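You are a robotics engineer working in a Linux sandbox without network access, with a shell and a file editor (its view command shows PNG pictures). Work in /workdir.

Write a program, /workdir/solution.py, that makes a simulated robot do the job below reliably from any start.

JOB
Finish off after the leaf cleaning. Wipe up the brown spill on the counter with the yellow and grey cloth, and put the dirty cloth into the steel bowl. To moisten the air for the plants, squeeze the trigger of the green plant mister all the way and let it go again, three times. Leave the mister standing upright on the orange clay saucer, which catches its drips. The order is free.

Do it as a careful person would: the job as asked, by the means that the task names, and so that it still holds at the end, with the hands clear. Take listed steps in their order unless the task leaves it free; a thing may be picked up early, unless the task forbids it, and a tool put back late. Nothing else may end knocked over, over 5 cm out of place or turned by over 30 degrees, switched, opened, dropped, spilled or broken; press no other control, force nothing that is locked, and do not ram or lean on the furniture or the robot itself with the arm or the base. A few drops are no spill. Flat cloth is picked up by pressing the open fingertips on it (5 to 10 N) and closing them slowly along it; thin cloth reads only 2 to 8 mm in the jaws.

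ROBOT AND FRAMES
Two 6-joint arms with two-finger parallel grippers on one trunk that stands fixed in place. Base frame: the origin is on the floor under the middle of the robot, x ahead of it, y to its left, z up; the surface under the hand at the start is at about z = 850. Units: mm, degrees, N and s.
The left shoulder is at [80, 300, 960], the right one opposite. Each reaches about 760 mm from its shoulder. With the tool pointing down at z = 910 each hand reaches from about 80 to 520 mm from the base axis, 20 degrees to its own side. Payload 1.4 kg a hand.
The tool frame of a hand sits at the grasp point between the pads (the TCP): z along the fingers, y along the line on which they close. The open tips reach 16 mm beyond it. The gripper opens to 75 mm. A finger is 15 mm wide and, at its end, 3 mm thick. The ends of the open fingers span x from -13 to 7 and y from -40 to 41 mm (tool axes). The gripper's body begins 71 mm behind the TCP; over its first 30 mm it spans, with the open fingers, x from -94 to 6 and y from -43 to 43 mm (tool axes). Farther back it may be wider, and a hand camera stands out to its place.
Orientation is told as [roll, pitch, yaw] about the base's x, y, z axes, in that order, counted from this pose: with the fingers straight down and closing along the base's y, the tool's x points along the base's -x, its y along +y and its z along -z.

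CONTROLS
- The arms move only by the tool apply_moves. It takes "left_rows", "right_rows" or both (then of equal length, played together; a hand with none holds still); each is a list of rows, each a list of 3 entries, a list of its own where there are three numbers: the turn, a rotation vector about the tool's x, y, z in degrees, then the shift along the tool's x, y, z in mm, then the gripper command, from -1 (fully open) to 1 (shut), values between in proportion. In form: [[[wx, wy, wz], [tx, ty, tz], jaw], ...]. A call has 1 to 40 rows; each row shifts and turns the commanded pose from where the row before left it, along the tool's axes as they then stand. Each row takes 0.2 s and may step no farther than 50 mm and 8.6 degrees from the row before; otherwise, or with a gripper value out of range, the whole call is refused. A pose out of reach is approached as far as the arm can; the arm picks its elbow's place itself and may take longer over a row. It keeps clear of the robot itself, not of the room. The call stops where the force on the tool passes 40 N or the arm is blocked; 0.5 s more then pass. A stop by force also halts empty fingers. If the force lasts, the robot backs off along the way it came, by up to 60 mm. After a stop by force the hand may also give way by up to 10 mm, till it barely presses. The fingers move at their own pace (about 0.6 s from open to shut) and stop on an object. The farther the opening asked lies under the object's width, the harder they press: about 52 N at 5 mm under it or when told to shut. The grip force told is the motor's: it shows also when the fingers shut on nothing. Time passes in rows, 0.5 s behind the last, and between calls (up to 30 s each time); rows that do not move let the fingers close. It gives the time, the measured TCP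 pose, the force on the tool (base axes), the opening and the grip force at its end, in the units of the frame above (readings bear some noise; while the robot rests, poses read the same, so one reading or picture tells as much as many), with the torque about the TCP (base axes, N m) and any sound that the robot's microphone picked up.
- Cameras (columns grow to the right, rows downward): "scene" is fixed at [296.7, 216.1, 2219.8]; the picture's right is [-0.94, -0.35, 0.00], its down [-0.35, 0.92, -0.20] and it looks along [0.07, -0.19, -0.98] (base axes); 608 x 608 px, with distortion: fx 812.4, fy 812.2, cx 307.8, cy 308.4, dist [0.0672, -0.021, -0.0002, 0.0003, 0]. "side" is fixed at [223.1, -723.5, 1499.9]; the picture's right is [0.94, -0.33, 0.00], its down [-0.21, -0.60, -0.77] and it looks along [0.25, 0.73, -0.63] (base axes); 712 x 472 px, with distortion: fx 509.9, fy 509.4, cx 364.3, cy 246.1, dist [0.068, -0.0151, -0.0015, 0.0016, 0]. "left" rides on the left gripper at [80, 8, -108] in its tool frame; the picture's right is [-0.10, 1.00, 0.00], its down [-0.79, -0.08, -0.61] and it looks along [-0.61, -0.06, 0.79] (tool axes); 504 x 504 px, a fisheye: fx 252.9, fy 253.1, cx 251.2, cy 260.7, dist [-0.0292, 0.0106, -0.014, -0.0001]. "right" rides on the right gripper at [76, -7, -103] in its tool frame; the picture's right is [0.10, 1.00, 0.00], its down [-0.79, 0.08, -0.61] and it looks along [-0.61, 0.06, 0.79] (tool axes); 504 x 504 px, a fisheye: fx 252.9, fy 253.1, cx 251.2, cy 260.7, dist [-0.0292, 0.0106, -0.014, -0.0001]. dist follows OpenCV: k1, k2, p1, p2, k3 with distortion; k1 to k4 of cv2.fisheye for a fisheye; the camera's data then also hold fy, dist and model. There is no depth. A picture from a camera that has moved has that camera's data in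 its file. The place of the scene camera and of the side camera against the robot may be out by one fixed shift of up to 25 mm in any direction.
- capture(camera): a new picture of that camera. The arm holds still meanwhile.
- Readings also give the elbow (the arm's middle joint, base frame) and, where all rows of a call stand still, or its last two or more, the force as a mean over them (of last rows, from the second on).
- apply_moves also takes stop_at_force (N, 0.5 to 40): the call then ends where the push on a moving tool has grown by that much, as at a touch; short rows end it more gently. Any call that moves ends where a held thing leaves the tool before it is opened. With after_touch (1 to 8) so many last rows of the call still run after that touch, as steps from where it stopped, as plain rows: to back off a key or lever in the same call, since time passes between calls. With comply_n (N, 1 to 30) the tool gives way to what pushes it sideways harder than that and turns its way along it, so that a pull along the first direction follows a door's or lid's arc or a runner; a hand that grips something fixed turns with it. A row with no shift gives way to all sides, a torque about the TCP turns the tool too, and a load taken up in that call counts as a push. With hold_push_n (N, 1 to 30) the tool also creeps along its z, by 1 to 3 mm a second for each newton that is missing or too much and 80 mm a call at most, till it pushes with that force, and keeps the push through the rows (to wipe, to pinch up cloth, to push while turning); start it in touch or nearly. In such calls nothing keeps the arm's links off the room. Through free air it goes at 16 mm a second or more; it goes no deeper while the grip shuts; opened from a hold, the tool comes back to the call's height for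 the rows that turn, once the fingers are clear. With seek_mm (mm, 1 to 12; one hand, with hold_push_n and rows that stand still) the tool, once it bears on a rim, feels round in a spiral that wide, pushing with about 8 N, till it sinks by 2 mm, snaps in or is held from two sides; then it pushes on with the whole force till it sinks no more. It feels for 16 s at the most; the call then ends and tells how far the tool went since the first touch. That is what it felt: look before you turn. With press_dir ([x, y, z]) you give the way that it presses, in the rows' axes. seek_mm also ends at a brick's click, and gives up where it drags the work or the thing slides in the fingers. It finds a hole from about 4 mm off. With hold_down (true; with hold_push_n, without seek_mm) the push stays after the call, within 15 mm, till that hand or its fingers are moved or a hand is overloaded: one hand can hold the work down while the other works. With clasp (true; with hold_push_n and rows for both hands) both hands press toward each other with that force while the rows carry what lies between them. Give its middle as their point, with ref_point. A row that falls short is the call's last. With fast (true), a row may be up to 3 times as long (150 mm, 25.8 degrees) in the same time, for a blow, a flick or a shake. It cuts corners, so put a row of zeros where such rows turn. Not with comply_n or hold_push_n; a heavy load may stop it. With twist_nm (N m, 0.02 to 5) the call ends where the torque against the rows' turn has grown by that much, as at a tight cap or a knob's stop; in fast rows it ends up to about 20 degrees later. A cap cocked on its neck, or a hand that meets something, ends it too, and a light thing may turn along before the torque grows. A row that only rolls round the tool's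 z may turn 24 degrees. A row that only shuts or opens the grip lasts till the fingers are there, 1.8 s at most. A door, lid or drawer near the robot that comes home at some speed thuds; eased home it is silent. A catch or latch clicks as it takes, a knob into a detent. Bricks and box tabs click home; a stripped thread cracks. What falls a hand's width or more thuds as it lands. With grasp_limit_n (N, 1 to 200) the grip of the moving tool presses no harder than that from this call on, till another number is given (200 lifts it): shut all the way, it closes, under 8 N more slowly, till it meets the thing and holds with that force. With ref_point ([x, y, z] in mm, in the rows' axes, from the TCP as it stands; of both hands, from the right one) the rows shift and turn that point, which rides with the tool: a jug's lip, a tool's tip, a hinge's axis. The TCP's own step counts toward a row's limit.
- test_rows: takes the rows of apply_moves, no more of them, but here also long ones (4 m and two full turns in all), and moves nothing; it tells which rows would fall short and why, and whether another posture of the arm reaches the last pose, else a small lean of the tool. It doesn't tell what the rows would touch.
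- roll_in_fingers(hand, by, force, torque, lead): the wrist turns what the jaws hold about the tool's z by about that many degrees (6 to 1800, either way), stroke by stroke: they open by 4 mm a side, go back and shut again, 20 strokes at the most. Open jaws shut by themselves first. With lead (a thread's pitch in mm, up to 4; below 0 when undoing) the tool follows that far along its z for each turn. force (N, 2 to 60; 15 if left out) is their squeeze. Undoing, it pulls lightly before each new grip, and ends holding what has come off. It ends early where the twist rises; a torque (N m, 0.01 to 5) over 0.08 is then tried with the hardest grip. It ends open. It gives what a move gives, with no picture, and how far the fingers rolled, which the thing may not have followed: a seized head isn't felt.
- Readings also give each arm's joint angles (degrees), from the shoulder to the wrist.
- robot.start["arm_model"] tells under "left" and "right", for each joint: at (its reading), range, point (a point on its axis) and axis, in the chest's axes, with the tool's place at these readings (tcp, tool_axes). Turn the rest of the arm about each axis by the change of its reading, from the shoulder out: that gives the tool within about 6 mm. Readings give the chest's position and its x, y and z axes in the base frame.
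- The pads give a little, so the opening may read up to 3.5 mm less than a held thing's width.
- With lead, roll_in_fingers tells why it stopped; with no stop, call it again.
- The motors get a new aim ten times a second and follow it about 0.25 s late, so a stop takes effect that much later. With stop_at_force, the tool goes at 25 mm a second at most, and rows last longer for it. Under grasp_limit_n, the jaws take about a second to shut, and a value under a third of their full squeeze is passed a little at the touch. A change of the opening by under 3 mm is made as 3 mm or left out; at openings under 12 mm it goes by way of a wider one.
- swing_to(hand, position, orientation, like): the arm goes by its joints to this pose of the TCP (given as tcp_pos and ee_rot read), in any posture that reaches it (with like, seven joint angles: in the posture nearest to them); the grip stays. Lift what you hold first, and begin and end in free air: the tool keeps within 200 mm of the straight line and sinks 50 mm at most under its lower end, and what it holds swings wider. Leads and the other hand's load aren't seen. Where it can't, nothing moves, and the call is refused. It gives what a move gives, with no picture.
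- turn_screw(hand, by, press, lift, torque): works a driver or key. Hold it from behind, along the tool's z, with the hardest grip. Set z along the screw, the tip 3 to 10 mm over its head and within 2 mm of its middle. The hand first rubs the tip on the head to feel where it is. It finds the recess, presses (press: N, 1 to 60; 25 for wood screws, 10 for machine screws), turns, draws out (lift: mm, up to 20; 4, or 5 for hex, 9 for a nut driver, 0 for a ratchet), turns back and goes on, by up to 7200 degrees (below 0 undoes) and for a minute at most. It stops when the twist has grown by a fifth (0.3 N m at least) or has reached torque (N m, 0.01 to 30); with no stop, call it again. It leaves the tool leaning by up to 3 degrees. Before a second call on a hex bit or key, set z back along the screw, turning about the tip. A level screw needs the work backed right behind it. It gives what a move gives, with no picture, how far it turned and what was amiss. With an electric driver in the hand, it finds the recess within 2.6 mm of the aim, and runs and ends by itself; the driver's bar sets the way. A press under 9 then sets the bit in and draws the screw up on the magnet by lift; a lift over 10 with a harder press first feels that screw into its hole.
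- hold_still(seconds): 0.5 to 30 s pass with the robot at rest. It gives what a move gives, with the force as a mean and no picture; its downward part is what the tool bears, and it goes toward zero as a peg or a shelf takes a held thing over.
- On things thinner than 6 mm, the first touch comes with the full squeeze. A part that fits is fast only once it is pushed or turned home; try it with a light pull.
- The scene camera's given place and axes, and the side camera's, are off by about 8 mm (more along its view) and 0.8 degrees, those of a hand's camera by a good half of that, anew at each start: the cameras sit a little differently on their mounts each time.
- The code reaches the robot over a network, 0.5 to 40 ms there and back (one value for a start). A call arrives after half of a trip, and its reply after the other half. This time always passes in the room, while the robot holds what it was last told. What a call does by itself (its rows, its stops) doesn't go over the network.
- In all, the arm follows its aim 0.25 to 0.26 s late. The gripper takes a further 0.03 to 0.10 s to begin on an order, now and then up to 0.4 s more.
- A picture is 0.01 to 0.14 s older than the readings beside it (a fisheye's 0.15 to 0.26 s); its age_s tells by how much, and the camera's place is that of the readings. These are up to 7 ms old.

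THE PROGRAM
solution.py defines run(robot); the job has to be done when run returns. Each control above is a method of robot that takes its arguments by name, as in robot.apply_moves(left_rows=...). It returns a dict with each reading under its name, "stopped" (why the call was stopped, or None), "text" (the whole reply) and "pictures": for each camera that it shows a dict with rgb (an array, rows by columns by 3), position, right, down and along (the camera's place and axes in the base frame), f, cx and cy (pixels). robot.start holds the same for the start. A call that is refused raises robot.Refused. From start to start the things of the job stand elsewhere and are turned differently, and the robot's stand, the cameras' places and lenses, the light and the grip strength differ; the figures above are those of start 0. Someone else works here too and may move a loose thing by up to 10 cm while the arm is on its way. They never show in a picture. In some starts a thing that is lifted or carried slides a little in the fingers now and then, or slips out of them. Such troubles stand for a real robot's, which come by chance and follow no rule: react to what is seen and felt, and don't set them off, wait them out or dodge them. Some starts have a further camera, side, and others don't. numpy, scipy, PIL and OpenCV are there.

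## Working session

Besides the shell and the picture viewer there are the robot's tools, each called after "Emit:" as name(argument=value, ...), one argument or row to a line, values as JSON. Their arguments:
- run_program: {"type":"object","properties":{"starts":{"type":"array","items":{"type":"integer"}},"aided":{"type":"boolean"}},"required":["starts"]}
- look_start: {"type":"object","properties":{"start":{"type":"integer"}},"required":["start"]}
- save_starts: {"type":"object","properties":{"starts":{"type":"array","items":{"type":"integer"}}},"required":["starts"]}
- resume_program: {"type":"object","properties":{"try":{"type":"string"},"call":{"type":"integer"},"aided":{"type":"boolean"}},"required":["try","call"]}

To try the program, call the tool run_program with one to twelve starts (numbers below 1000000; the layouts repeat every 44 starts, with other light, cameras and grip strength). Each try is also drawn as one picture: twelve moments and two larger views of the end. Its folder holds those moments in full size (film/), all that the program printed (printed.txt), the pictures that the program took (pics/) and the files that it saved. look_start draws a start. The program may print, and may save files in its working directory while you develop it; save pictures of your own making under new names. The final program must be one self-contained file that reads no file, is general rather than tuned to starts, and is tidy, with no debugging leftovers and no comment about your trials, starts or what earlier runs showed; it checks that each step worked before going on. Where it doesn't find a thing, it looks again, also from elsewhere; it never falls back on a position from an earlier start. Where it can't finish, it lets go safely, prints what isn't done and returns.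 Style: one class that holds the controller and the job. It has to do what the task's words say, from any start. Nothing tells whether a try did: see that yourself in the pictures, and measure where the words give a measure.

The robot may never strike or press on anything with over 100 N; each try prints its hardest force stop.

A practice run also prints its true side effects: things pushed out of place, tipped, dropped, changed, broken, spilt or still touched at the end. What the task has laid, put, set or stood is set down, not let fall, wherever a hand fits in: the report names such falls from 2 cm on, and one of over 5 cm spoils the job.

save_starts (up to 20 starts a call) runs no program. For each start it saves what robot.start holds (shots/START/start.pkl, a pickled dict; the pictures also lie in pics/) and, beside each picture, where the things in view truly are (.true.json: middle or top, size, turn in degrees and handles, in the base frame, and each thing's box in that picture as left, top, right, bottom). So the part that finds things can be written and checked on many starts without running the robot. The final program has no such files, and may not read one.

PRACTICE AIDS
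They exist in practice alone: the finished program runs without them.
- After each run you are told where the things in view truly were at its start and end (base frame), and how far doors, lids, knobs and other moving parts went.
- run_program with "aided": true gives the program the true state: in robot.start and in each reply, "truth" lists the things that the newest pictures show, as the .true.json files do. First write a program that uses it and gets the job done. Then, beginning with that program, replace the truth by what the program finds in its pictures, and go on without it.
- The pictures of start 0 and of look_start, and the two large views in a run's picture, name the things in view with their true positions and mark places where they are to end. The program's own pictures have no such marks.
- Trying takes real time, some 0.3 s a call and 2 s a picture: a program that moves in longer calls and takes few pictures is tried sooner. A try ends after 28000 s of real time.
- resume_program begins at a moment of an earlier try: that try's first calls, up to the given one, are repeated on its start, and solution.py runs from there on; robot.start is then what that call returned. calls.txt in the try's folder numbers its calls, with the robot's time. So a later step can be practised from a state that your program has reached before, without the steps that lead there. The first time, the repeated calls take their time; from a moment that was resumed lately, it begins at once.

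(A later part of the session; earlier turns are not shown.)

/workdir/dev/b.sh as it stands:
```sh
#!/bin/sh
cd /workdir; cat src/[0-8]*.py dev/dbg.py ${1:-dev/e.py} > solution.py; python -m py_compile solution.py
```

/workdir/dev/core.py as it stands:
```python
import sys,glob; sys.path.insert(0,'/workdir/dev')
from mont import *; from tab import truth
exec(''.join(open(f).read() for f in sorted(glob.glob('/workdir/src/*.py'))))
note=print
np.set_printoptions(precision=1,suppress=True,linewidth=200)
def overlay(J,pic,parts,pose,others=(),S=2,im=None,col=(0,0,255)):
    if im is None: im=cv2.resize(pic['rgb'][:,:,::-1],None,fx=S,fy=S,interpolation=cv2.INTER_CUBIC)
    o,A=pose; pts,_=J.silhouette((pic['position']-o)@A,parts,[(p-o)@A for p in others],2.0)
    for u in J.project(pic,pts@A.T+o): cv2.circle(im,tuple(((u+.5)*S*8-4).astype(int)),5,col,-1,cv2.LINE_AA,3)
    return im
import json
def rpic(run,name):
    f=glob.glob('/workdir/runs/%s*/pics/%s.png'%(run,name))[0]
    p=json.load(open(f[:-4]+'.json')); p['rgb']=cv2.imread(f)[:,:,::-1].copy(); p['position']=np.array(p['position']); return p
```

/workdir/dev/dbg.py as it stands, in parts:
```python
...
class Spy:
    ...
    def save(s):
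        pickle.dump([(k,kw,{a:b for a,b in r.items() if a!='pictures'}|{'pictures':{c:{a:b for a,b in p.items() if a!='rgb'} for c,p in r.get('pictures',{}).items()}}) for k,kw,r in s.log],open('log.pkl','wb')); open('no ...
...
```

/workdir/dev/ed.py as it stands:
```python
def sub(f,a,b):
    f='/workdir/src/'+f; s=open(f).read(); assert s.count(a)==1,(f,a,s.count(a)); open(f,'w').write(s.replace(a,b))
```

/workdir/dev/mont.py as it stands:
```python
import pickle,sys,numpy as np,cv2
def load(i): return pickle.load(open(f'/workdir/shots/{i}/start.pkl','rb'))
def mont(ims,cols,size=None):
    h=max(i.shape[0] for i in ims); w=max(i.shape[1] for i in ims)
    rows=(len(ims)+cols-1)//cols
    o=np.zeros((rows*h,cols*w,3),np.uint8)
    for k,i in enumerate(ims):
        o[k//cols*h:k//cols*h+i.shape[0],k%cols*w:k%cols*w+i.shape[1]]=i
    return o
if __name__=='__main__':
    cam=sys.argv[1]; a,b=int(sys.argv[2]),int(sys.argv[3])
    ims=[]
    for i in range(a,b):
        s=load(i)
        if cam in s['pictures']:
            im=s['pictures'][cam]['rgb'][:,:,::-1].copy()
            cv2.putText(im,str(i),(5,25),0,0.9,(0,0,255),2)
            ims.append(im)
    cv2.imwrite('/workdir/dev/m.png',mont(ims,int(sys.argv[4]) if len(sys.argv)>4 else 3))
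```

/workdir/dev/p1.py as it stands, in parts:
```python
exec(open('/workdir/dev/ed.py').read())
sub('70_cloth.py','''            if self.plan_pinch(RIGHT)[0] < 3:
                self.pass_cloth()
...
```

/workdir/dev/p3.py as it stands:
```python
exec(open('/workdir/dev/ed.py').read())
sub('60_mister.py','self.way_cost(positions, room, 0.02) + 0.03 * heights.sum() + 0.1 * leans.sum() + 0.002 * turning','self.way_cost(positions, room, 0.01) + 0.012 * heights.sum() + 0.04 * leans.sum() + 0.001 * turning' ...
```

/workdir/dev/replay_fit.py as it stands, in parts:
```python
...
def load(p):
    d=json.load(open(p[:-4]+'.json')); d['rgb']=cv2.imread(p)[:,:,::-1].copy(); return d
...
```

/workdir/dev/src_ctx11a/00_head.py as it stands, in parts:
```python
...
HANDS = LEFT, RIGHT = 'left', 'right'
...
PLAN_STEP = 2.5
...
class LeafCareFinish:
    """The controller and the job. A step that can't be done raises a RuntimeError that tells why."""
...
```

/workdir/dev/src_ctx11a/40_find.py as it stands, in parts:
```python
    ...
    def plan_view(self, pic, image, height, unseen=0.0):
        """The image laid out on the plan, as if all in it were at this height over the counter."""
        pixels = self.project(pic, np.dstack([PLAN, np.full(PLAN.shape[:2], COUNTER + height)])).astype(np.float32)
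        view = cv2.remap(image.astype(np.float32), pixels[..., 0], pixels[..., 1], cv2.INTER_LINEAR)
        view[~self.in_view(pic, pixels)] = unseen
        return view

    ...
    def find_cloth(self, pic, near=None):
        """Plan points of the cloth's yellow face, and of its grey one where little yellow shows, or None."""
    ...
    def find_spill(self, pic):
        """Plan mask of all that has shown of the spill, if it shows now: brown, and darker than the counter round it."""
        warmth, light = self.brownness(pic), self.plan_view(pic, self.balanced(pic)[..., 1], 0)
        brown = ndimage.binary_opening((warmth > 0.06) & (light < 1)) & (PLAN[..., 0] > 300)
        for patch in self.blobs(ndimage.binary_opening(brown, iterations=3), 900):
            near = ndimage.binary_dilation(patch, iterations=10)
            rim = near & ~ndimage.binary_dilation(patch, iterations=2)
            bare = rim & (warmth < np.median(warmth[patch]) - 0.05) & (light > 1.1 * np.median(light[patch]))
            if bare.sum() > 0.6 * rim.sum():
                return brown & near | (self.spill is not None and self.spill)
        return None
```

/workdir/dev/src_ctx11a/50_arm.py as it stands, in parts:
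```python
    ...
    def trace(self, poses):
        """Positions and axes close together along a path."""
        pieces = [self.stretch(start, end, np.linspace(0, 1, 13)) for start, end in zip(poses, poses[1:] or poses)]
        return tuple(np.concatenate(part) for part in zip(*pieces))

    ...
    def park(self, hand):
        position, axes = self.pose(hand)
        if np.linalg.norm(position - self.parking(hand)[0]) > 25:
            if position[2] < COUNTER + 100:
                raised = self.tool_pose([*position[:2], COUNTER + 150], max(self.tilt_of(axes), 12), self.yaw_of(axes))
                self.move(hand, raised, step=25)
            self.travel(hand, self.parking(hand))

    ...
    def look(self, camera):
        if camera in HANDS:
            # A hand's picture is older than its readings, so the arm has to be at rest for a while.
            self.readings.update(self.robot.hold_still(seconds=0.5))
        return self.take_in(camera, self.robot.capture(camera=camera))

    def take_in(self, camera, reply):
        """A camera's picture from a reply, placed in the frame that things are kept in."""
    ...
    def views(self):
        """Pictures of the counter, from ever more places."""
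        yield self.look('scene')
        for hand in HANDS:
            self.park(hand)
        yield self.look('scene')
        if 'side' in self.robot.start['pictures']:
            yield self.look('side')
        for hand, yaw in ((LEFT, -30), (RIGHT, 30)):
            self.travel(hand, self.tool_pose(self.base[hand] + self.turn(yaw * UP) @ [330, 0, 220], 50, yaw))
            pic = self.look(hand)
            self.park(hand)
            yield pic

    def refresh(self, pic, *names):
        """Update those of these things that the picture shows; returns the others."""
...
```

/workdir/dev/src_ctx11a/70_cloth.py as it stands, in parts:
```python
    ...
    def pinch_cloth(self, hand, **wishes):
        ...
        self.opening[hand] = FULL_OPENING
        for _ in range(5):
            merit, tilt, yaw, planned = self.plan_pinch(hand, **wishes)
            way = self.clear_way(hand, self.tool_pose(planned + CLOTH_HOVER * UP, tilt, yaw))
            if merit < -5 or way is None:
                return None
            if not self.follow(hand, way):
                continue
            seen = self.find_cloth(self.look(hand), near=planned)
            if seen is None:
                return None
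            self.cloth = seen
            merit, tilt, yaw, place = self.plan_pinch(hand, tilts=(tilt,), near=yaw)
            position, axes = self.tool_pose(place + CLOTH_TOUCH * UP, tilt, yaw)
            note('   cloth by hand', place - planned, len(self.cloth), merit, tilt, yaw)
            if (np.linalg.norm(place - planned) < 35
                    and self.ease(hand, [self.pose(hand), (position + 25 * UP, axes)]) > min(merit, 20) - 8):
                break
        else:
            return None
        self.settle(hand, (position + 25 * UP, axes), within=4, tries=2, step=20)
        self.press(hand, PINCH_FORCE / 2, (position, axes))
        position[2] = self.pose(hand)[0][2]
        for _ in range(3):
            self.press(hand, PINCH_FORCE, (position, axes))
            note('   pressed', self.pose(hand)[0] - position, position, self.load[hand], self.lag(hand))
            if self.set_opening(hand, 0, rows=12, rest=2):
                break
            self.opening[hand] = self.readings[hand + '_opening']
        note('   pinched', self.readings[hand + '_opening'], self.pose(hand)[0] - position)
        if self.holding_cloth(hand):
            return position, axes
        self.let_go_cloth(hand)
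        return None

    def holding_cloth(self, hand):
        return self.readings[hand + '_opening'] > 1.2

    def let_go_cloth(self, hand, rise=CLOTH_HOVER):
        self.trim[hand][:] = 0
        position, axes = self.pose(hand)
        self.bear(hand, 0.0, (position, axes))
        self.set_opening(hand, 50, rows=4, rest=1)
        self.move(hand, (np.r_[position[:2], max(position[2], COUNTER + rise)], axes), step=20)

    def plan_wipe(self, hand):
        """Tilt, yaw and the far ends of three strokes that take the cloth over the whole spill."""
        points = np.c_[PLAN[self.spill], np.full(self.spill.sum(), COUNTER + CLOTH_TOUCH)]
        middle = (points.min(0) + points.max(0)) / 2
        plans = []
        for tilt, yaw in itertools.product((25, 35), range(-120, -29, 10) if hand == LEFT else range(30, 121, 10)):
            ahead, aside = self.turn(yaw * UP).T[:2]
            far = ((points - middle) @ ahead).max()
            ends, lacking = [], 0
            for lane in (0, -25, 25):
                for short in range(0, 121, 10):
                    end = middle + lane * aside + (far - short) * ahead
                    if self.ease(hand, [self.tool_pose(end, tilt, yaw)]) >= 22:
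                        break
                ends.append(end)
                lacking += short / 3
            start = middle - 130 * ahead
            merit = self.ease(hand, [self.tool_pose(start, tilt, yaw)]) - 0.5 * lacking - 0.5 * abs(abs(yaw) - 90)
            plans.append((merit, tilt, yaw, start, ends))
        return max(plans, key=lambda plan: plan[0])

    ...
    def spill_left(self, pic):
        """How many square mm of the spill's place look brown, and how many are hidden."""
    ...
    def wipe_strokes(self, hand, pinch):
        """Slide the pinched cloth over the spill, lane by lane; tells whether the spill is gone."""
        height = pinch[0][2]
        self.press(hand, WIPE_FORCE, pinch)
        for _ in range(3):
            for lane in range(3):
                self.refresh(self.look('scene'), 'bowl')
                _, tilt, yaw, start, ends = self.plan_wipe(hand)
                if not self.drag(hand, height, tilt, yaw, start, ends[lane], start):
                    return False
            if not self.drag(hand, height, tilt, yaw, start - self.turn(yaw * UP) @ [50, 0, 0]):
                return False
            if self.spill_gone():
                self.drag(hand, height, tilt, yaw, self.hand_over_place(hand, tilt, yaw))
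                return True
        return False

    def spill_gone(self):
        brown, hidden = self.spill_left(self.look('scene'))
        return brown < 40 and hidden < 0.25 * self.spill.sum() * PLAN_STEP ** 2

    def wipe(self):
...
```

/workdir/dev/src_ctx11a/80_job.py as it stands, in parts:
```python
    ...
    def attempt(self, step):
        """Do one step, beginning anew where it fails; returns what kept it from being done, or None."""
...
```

View /workdir/dev/m.png

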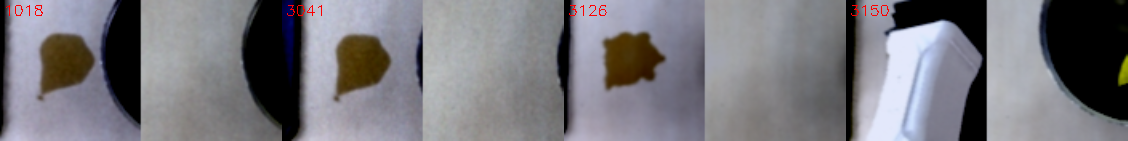

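View /workdir/runs/060_start3150/film.png

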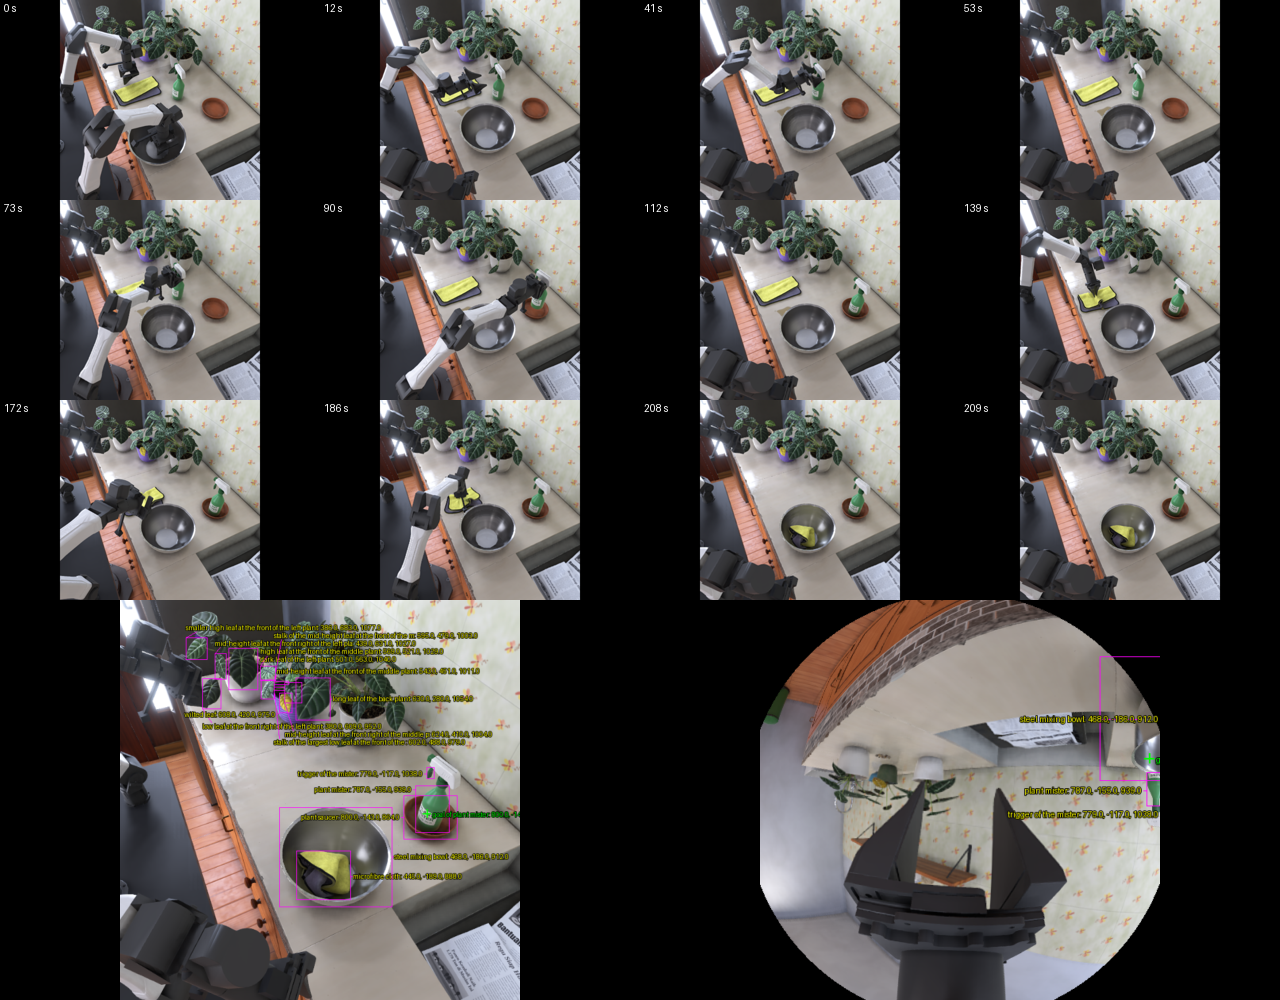

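```bash
cd /workdir && python dev/lg.py 060_start3150 1 8; head -20 runs/060_start3150/notes.txt; for r in $(ls runs | grep -E "_start" ); do [ -f runs/$r/log.pkl ] && { n=$(python dev/lg.py $r bowl 20 2>/dev/null | wc -l); [ $n -gt 1 ] && echo $r $(python dev/lg.py $r bowl 20 | tr '\n' '|'); }; done 2>/dev/null | cut -c1-200 | tail -40
```

```text
1 capture {'camera': 'scene'} ([660.0, 40.0, 931.0], 0)
2 capture {'camera': 'scene'} ([660.0, 40.0, 931.0], 0)
3 r 6 sum [  -9.9    0.5 -118.1] pos [385.3, -219.4, 999.2] [-0.2, -11.7, 0.0] F [-5.0, -1.7, -4.4] op 74.9 elb [136.9, -281.1, 1217.0]
4 r 13 sum [   2.6 -271.1  -71.3] pos [258.2, -467.2, 1080.0] [-0.2, -49.5, -40.3] F [0.9, 1.1, 1.5] op 74.9 elb [-40.1, -217.1, 1177.2]
5 l 12 sum [-133.7 -180.8  -28.7] pos [511.0, 120.3, 977.1] [-1.1, -52.7, -0.7] F [-3.6, 3.7, -0.5] op 74.9 elb [134.9, 261.8, 1215.9]
6 capture {'camera': 'scene'} ([660.0, 40.0, 931.0], 0)
7 capture {'camera': 'scene'} ([660.0, 40.0, 931.0], 0)
8 l 10 sum [-46.8 -53.6  18.7] pos [551.7, 66.5, 1010.9] [-178.8, -74.4, 175.2] F [-1.4, 2.3, 3.1] op 74.9 elb [193.1, 206.9, 1183.0]
   shifts [72.  0.  1.]
#6 approach_mister left -> False
   shifts [1. 0. 1.]
#11 fit 1 l 0.96 foot [656.1  27.2 866.9] rot [-4.2 -2.3 -0.6] edge [ 26.3 104.2 168.5] op 74.9 true [660.0, 40.0, 931.0] yaw -90.0 tilt 0 trig -0.0
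   slant [-2.9 -2.5]
#14 fit 2 l 0.95 foot [661.8  44.5 850.9] rot [-0.1  0.  -0.6] edge [ 10.7  63.  173.7] op 74.9 true [660.0, 40.0, 931.0] yaw -90.0 tilt 0 trig -0.0
   slant [-2.9 -2.6]
#17 fit 3 l 0.96 foot [661.5  40.4 850.9] rot [-0.1 -0.2 -1.1] edge [ 16.   32.8 172.9] op 74.9 true [660.0, 40.0, 931.0] yaw -90.0 tilt 0 trig -0.0
   slant [-3.1 -2.6]
   shifts [1. 0. 1.]
#18 approach_mister left -> True
#23 fit 4 l 0.96 foot [660.6  40.7 851.2] rot [-0.1  0.2 -1.3] edge [ 15.7   0.3 172.7] op 74.9 true [660.0, 40.0, 931.0] yaw -90.0 tilt 0 trig -0.0
#23 enclose_mister left -> True
   #24 None ['heard: click']
   squeezed 51.1 58.1
#25 squeeze left -> True
#27 fit 5 l 0.98 foot [660.8  45.2 849.9] rot [-0. -0. -2.] edge [ 12.    0.  172.3] op 74.9 true [660.0, 44.0, 931.0] yaw -90.0 tilt 0 trig -0.0
#31 fit 6 l 0.98 foot [661.6  44.3 851.2] rot [-0.2 -0.2 -2. ] edge [ 15.7   0.2 167.5] op 74.9 true [660.0, 44.0, 931.0] yaw -90.0 tilt 0 trig -0.0
#34 fit 7 l 0.96 foot [660.4  44.  849.9] rot [-0.2  0.1 -1.7] edge [ 16.7   0.2 173.1] op 74.9 true [660.0, 44.0, 931.0] yaw -90.0 tilt 0 trig -0.0
#34 enclose_mister left -> True
014_start31 1 None [ 450. -320. 912.] 0|462 None [ 470. -326. 913.] 1|470 560.4 [ 502. -335. 912.] 0|
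016_start35 1 None [ 511. -161. 912.] 0|91 108.2 [ 516. -197. 912.] 0|
017_start33 1 None [ 538. -197. 912.] 0|141 145.2 [ 554. -190. 923.] 16|
017_start41 1 None [ 526. -189. 912.] 0|100 115.5 [ 524. -188. 934.] 48|102 116.8 [ 526. -170. 945.] 59|
018_start36 1 None [ 509. -156. 912.] 0|151 199.9 [ 425. -129. 912.] 0|155 202.8 [ 446. -131. 919.] 10|
019_start9 1 None [ 452. -197. 912.] 0|132 156.3 [ 514. -145. 912.] 0|
024_start173 1 None [ 526. -189. 912.] 0|137 138.3 [ 444. -140. 912.] 0|
025_start173 1 None [ 526. -189. 912.] 0|197 193.4 [ 472. -229. 912.] 0|
025_start66 1 None [ 420. -221. 912.] 0|4 5.8 [ 437. -195. 912.] 0|
028_start85 1 None [ 526. -189. 912.] 0|153 175.8 [ 504. -198. 912.] 0|
036_start113 1 None [ 450. -220. 912.] 0|117 159.6 [ 499. -196. 913.] 1|
060_start3150 1 None [ 400. -216. 912.] 0|4 5.6 [ 468. -186. 912.] 0|
```

```bash
cd /workdir && ls runs/060_start3150/pics | grep -E "(left|right|side).png" | tail -4; grep -n "spill" runs/060_start3150/notes.txt; cat > dev/t.py <<'E'
exec(open('/workdir/dev/core.py').read())
import os
class R: pass
r=R(); r.start=load(0); J=LeafCareFinish(r)
run='060_start3150'; d='/workdir/runs/'+run
nm=lambda f:os.path.basename(f)[:-4]
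sc=[nm(f) for f in sorted(glob.glob(d+'/pics/*scene.png'))]
l=[nm(f) for f in sorted(glob.glob(d+'/pics/*left.png'))][-1]; rr=[nm(f) for f in sorted(glob.glob(d+'/pics/*right.png'))][-1]
s=[x for x in sc if x<l][-5]
ims=[]
for n in (s,l,rr):
    p=rpic(run,n); pv=J.plan_view(p,p['rgb'],0).astype(np.uint8); sp=J.find_spill(p); print(n,None if sp is None else sp.sum()*6.25)
    if sp is not None: pv[sp&~ndimage.binary_erosion(sp)]=(255,0,0)
    ims.append(cv2.resize(pv[40:200,140:320][::-1,::-1,::-1],None,fx=2.3,fy=2.3))
cv2.imwrite('/workdir/dev/m.png',np.hstack(ims))
E
python dev/t.py
```

```text
093_right.png
103_right.png
116_left.png
148_right.png
84:#115 spill_left -> (0.0 0.0)
108_scene 1706.25
116_left 5093.75
148_right None
```

View /workdir/dev/m.png

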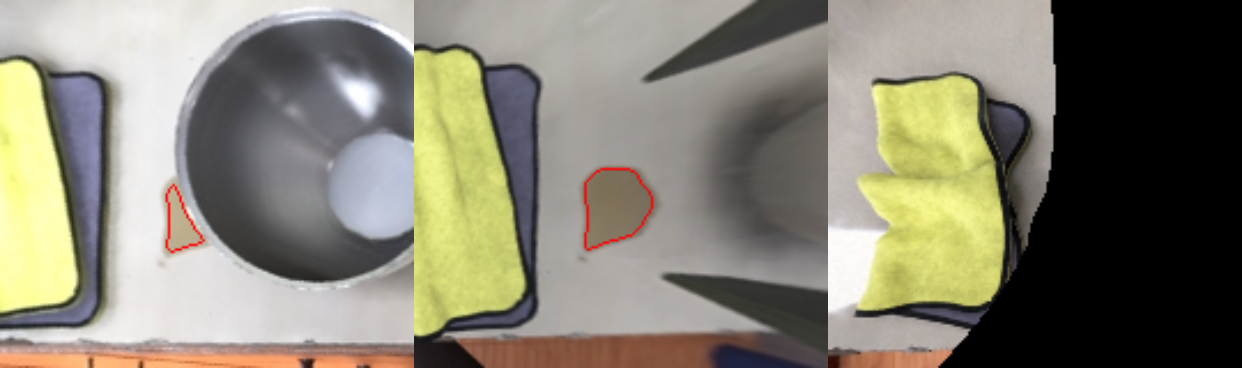

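```bash
cd /workdir && grep -n -E "spill|pinch|cloth by" runs/049_start1020/notes.txt | cut -c1-150; grep -h "cloth by hand" runs/04[1-9]*/notes.txt runs/060*/notes.txt | cut -c1-80 | head -40; cat dev/e.py
```

```text
76:   cloth by hand [-0.6 -5.5  0. ] 4165 25.999333477026326 35 -82.94212527895822
78:   pinched 9.6 [-9.9  0.2 -4.1]
79:#104 pinch_cloth left -> [482.2 207.1 858.9]/[ 99.8 112.9 -31.5]
83:#113 spill_left -> (456.2 0.0)
87:#121 spill_left -> (112.5 0.0)
91:#129 spill_left -> (112.5 0.0)
95:   cloth by hand [ 2.8 -9.8  0. ] 3778 25.554186367175674 35 -86.72380056220392
97:   pinched 9.9 [-9.6  3.6 -8. ]
98:#146 pinch_cloth left -> [460.8 186.  863.3]/[103.8 110.  -32.7]
102:#155 spill_left -> (0.0 0.0)
110:   cloth by hand [-8.1 -7.7  0. ] 3915 23.33680270327337 35 68.10194352630451
112:   pinched 11.6 [-6.2  2.1 -1.9]
113:#176 pinch_cloth right -> [451.1 118.2 872.4]/[-83.3 123.3  26.3]
   cloth by hand [4.4 9.5 0. ] 4429 26.30924279122543 35 -82.82327198880341
   cloth by hand [15.8  4.4  0. ] 3553 22.60489573037534 30 65.23312168084354
   cloth by hand [ 0.3 10.6  0. ] 4388 26.337215462149928 35 -82.80957723934279
   cloth by hand [ 9.  15.4  0. ] 3636 22.910730243750336 35 77.65348351842849
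   cloth by hand [-2.7  0.3  0. ] 4460 26.44743480557414 35 -82.68546270821258
   cloth by hand [0.9 6.4 0. ] 3513 25.888290676724974 35 77.02022574941533
   cloth by hand [1.8 6.9 0. ] 4434 26.38241095767812 35 -82.87348091818092
   cloth by hand [12.6 10.7  0. ] 3609 23.906460502062625 35 76.88544089841682
   cloth by hand [-6.7  4.   0. ] 4802 26.407905182702045 35 -80.7626571607514
   cloth by hand [ 2.1 10.3  0. ] 4461 26.185929831600063 30 80.43909654021448
   cloth by hand [-23.8  -6.6   0. ] 5508 25.190119116785173 35 -82.086728480388
   cloth by hand [0.9 8.3 0. ] 4919 23.901050576060367 35 72.60802133452032
   cloth by hand [-5.4  4.2  0. ] 4642 27.32705778438347 25 -80.07058959836675
   cloth by hand [-6.   6.6  0. ] 5086 24.19894999265204 35 72.76787078906884
   cloth by hand [-7.3  8.3  0. ] 5042 26.253893601872395 35 -83.26632162826718
   cloth by hand [1.4 5.5 0. ] 4400 23.063272690461115 35 53.71999394353992
   cloth by hand [-0.6 -5.5  0. ] 4165 25.999333477026326 35 -82.94212527895822
   cloth by hand [ 2.8 -9.8  0. ] 3778 25.554186367175674 35 -86.72380056220392
   cloth by hand [-8.1 -7.7  0. ] 3915 23.33680270327337 35 68.10194352630451
   cloth by hand [ 4.5 12.2  0. ] 4369 26.205923672938646 35 -82.83388945469692
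   cloth by hand [-8.4 20.1  0. ] 4238 24.193049478946584 30 57.41129519697364
   cloth by hand [-1.7  7.6  0. ] 4399 25.86290813587855 35 -89.13897611988875
   cloth by hand [-5.3 10.6  0. ] 4043 25.2663601623171 20 70.98898446266577
   cloth by hand [-18.9  -5.9   0. ] 4705 25.667834162577666 35 -77.602463750743
   cloth by hand [ 3.2 -0.2  0. ] 4418 26.648714751714696 30 89.3916652424945
   cloth by hand [28.7 19.3  0. ] 4709 25.533178225342198 35 -84.20662579562547
   cloth by hand [4.8 5.2 0. ] 3617 27.6310766093975 20 67.40947915663041
   cloth by hand [-5.7  3.9  0. ] 4534 25.621720215375817 35 -90.00492258904022
   cloth by hand [-5.8  7.2  0. ] 4909 24.62588172540933 35 73.32572433932101
   cloth by hand [-28.6  -7.3   0. ] 5411 25.304500692673862 35 -81.979603619521
   cloth by hand [-7.4  7.7  0. ] 4937 25.755702684935017 35 82.62741058245778
   cloth by hand [-15.5  -6.4   0. ] 5153 25.64649754525106 35 -81.0675135514481
   cloth by hand [-2.8  7.8  0. ] 4536 24.093821889675088 35 73.59935073882684
   cloth by hand [ 3.5 11.2  0. ] 4086 26.30098219348979 35 -82.07706238827035
   cloth by hand [-7.2  5.8  0. ] 4553 23.91840305882873 35 76.16461580061663

def run(robot):
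    import time
    S=Spy(robot); J=LeafCareFinish(S); t=time.process_time()
    trace(J,S,'sight_mister approach_mister enclose_mister squeeze grip_mister hoist carry_way let_go_mister on_saucer staging_place pinch_cloth plan_wipe spill_left bowl_way hand_over_place cloth_in_bowl attempt'.split())
    try: J.finish()
    finally:
        S.save()
        print('calls',S.n,'t',J.readings['time_s'],'cpu %.0f'%(time.process_time()-t),'clicks',sum('click' in r.get('text','') for _,_,r in S.log),'stops',[(i+1,r['stopped'][:30]) for i,(_,_,r) in enumerate(S.log) if r.get('stopped')][:4],'reach',[i+1 for i,(_,_,r) in enumerate(S.log) if 'out of reach' in r.get('text','')][:6],'heard',[(i+1,l[7:30]) for i,(_,_,r) in enumerate(S.log) for l in r.get('text','').split('\n') if l.startswith('heard') and 'click' not in l])
```

```bash
cd /workdir && cat > dev/t.py <<'E'
exec(open('/workdir/dev/core.py').read())
import os
class R: pass
r=R(); r.start=load(0); J=LeafCareFinish(r)
run='049_start1020'; d='/workdir/runs/'+run
nm=lambda f:os.path.basename(f)[:-4]
sc=[nm(f) for f in sorted(glob.glob(d+'/pics/*scene.png'))]
print(sc[-30:])
ims=[]
for n in [x for x in sc if 105<int(x[:3])<158][::2][:12]:
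    p=rpic(run,n); pv=J.plan_view(p,p['rgb'],0).astype(np.uint8)
    v=cv2.resize(pv[40:200,150:340][::-1,::-1,::-1],None,fx=1.7,fy=1.7); cv2.putText(v,n,(3,15),0,0.5,(0,0,255),1); ims.append(v)
cv2.imwrite('/workdir/dev/m.png',mont(ims,4))
E
python dev/t.py; sed -n 78,103p runs/049_start1020/notes.txt | cut -c1-220
```

```text
['109_scene', '111_scene', '120_scene', '122_scene', '124_scene', '127_scene', '128_scene', '130_scene', '132_scene', '135_scene', '136_scene', '138_scene', '140_scene', '143_scene', '150_scene', '152_scene', '154_scene', '164_scene', '166_scene', '168_scene', '171_scene', '179_scene', '181_scene', '183_scene', '185_scene', '187_scene', '197_scene', '199_scene', '206_scene', '207_scene']
   pinched 9.6 [-9.9  0.2 -4.1]
#104 pinch_cloth left -> [482.2 207.1 858.9]/[ 99.8 112.9 -31.5]
#106 plan_wipe left -> (18.3 35 -90 [456.2 147.5 870. ])
#108 plan_wipe left -> (18.3 35 -90 [456.2 147.5 870. ])
#110 plan_wipe left -> (18.3 35 -90 [456.2 147.5 870. ])
#113 spill_left -> (456.2 0.0)
#114 plan_wipe left -> (18.3 35 -90 [456.2 147.5 870. ])
#116 plan_wipe left -> (18.3 35 -90 [456.2 147.5 870. ])
#118 plan_wipe left -> (18.3 35 -90 [456.2 147.5 870. ])
#121 spill_left -> (112.5 0.0)
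#122 plan_wipe left -> (18.3 35 -90 [456.2 147.5 870. ])
#124 plan_wipe left -> (18.3 35 -90 [456.2 147.5 870. ])
#126 plan_wipe left -> (18.3 35 -90 [456.2 147.5 870. ])
#129 spill_left -> (112.5 0.0)
#135 plan_wipe left -> (18.3 35 -90 [456.2 147.5 870. ])
   shifts [0. 0. 0.]
   shifts [0. 0. 0.]
   cloth by hand [ 2.8 -9.8  0. ] 3778 25.554186367175674 35 -86.72380056220392
   pressed [-8.4  3.5 -7.9] [460.8 186.  863.3] -7.0 13.509172720131156
   pinched 9.9 [-9.6  3.6 -8. ]
#146 pinch_cloth left -> [460.8 186.  863.3]/[103.8 110.  -32.7]
#148 plan_wipe left -> (18.3 35 -90 [456.2 147.5 870. ])
#150 plan_wipe left -> (18.3 35 -90 [456.2 147.5 870. ])
#152 plan_wipe left -> (18.3 35 -90 [456.2 147.5 870. ])
#155 spill_left -> (0.0 0.0)
#155 hand_over_place left -> [460.8  90.  850. ]
```

View /workdir/dev/m.png

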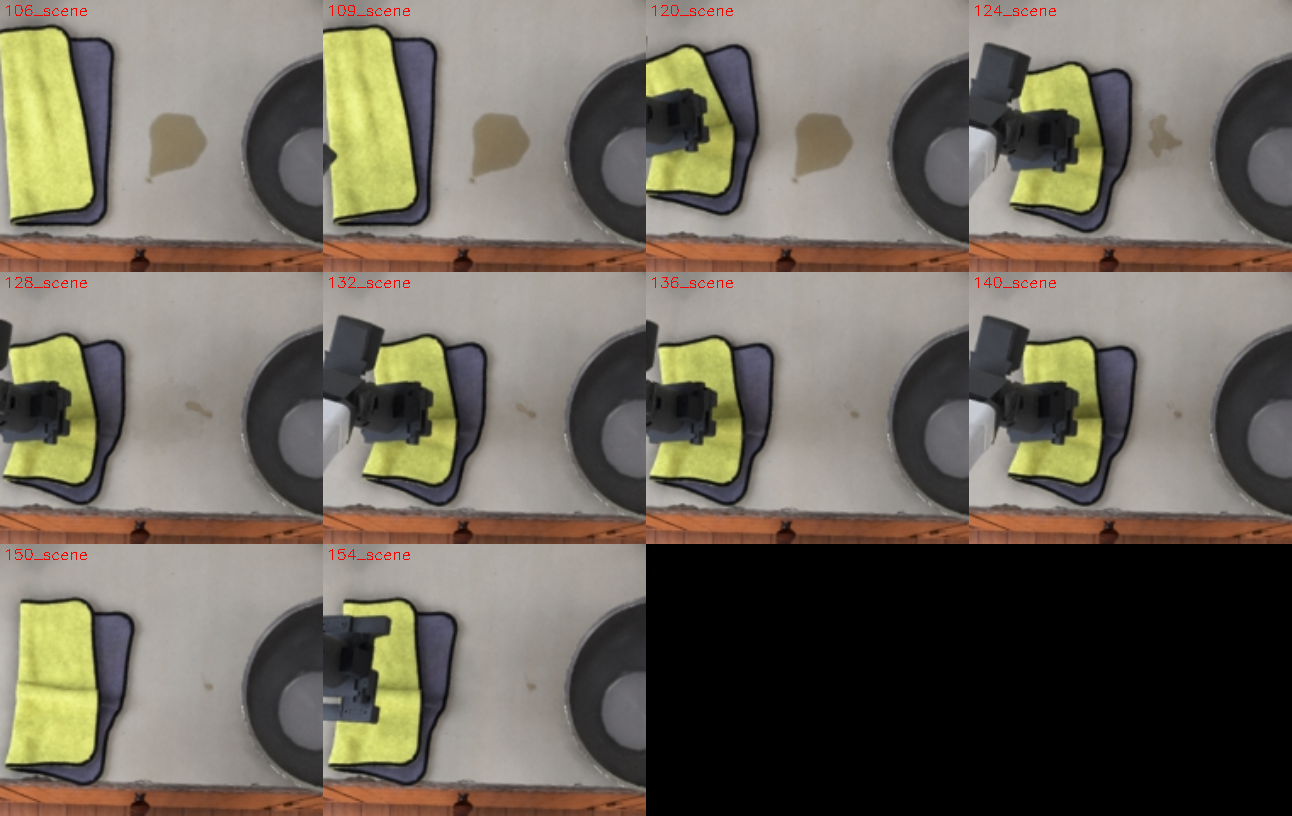

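```bash
cd /workdir && cat > /tmp/e1.py <<'E'
exec(open('/workdir/dev/ed.py').read())
sub('40_find.py','''        """Plan mask of all that has shown of the spill, if it shows now: brown, and darker than the counter round it."""
''','''        """Plan mask of the fullest view so far of the spill, a brown patch darker than the counter, or None."""
''')
sub('40_find.py','''                return brown & near | (self.spill is not None and self.spill)
''','''                shown = brown & near
                return shown if self.spill is None or shown.sum() > 1.2 * self.spill.sum() else self.spill
''')
sub('70_cloth.py','''            seen = self.find_cloth(self.look(hand), near=planned)
''','''            pic = self.look(hand)
            self.refresh(pic, 'spill')
            seen = self.find_cloth(pic, near=planned)
''')
sub('70_cloth.py','''    def plan_wipe(self, hand):
        """Tilt, yaw and the far ends of three strokes that take the cloth over the whole spill."""
''','''    def plan_wipe(self, hand, spread=25):
        """Merit, tilt, yaw, start and far ends of three strokes that fan out over the whole spill."""
''')
sub('70_cloth.py','for lane in (0, -25, 25):','for lane in (0, -spread, spread):')
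sub('70_cloth.py','''        for _ in range(3):
            for lane in range(3):
                self.refresh(self.look('scene'), 'bowl')
                _, tilt, yaw, start, ends = self.plan_wipe(hand)
''','''        for spread in (25, 45, 35):
            for lane in range(3):
                self.refresh(self.look('scene'), 'bowl')
                _, tilt, yaw, start, ends = self.plan_wipe(hand, spread)
''')
sub('70_cloth.py','''            if self.spill_gone():
''','''            if self.spill_gone('scene'):
''')
sub('70_cloth.py','''    def spill_gone(self):
        brown, hidden = self.spill_left(self.look('scene'))
        return brown < 40 and hidden < 0.25 * self.spill.sum() * PLAN_STEP ** 2
''','''    def spill_gone(self, camera):
        brown, hidden = self.spill_left(self.look(camera))
        return brown < 40 and hidden < 0.15 * self.spill.sum() * PLAN_STEP ** 2
''')
sub('70_cloth.py','''                self.let_go_cloth(hand)
            self.park(hand)
            if wiped:
''','''                self.let_go_cloth(hand)
                wiped = wiped or self.spill_gone(hand)
            self.park(hand)
            if wiped:
''')
E
python /tmp/e1.py; sh dev/b.sh; grep -h "spill_left" runs/0[2-6]*/notes.txt | awk '{print $4,$5}' | sort | uniq -c | sort -rn | head -30
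```

```text
     81 (0.0 0.0)
      3 (6.2 0.0)
      2 (93.8 162.5)
      2 (112.5 0.0)
      1 (6.2 118.8)
      1 (456.2 0.0)
      1 (168.8 162.5)
      1 (12.5 18.8)
      1 (12.5 0.0)
      1 (0.0 6.2)
      1 (0.0 25.0)
      1 (0.0 187.5)
      1 (0.0 162.5)
      1 (0.0 12.5)
```

```bash
cd /workdir && cat > dev/x_sp.py <<'E'

def run(robot):
    S=Spy(robot); J=LeafCareFinish(S)
    trace(J,S,'pinch_cloth spill_left attempt'.split())
    gone=J.spill_gone
    def forced(camera):
        r=gone(camera); print('gone',camera,r,J.spill_left(J.look(camera)),J.spill.sum()*6.25)
        return r and camera!='scene'
    J.spill_gone=forced
    try:
        for hand in HANDS: J.take_in(hand, S.start)
        J.refresh(J.look('scene'), 'spill', 'cloth', 'mister', 'leaves','bowl','saucer')
        for hand in HANDS: J.park(hand)
        print(J.attempt(J.wipe)); print(J.attempt(J.stow_cloth))
    finally: S.save()
E
sh dev/b.sh dev/x_sp.py
```

```text
(no output)
```

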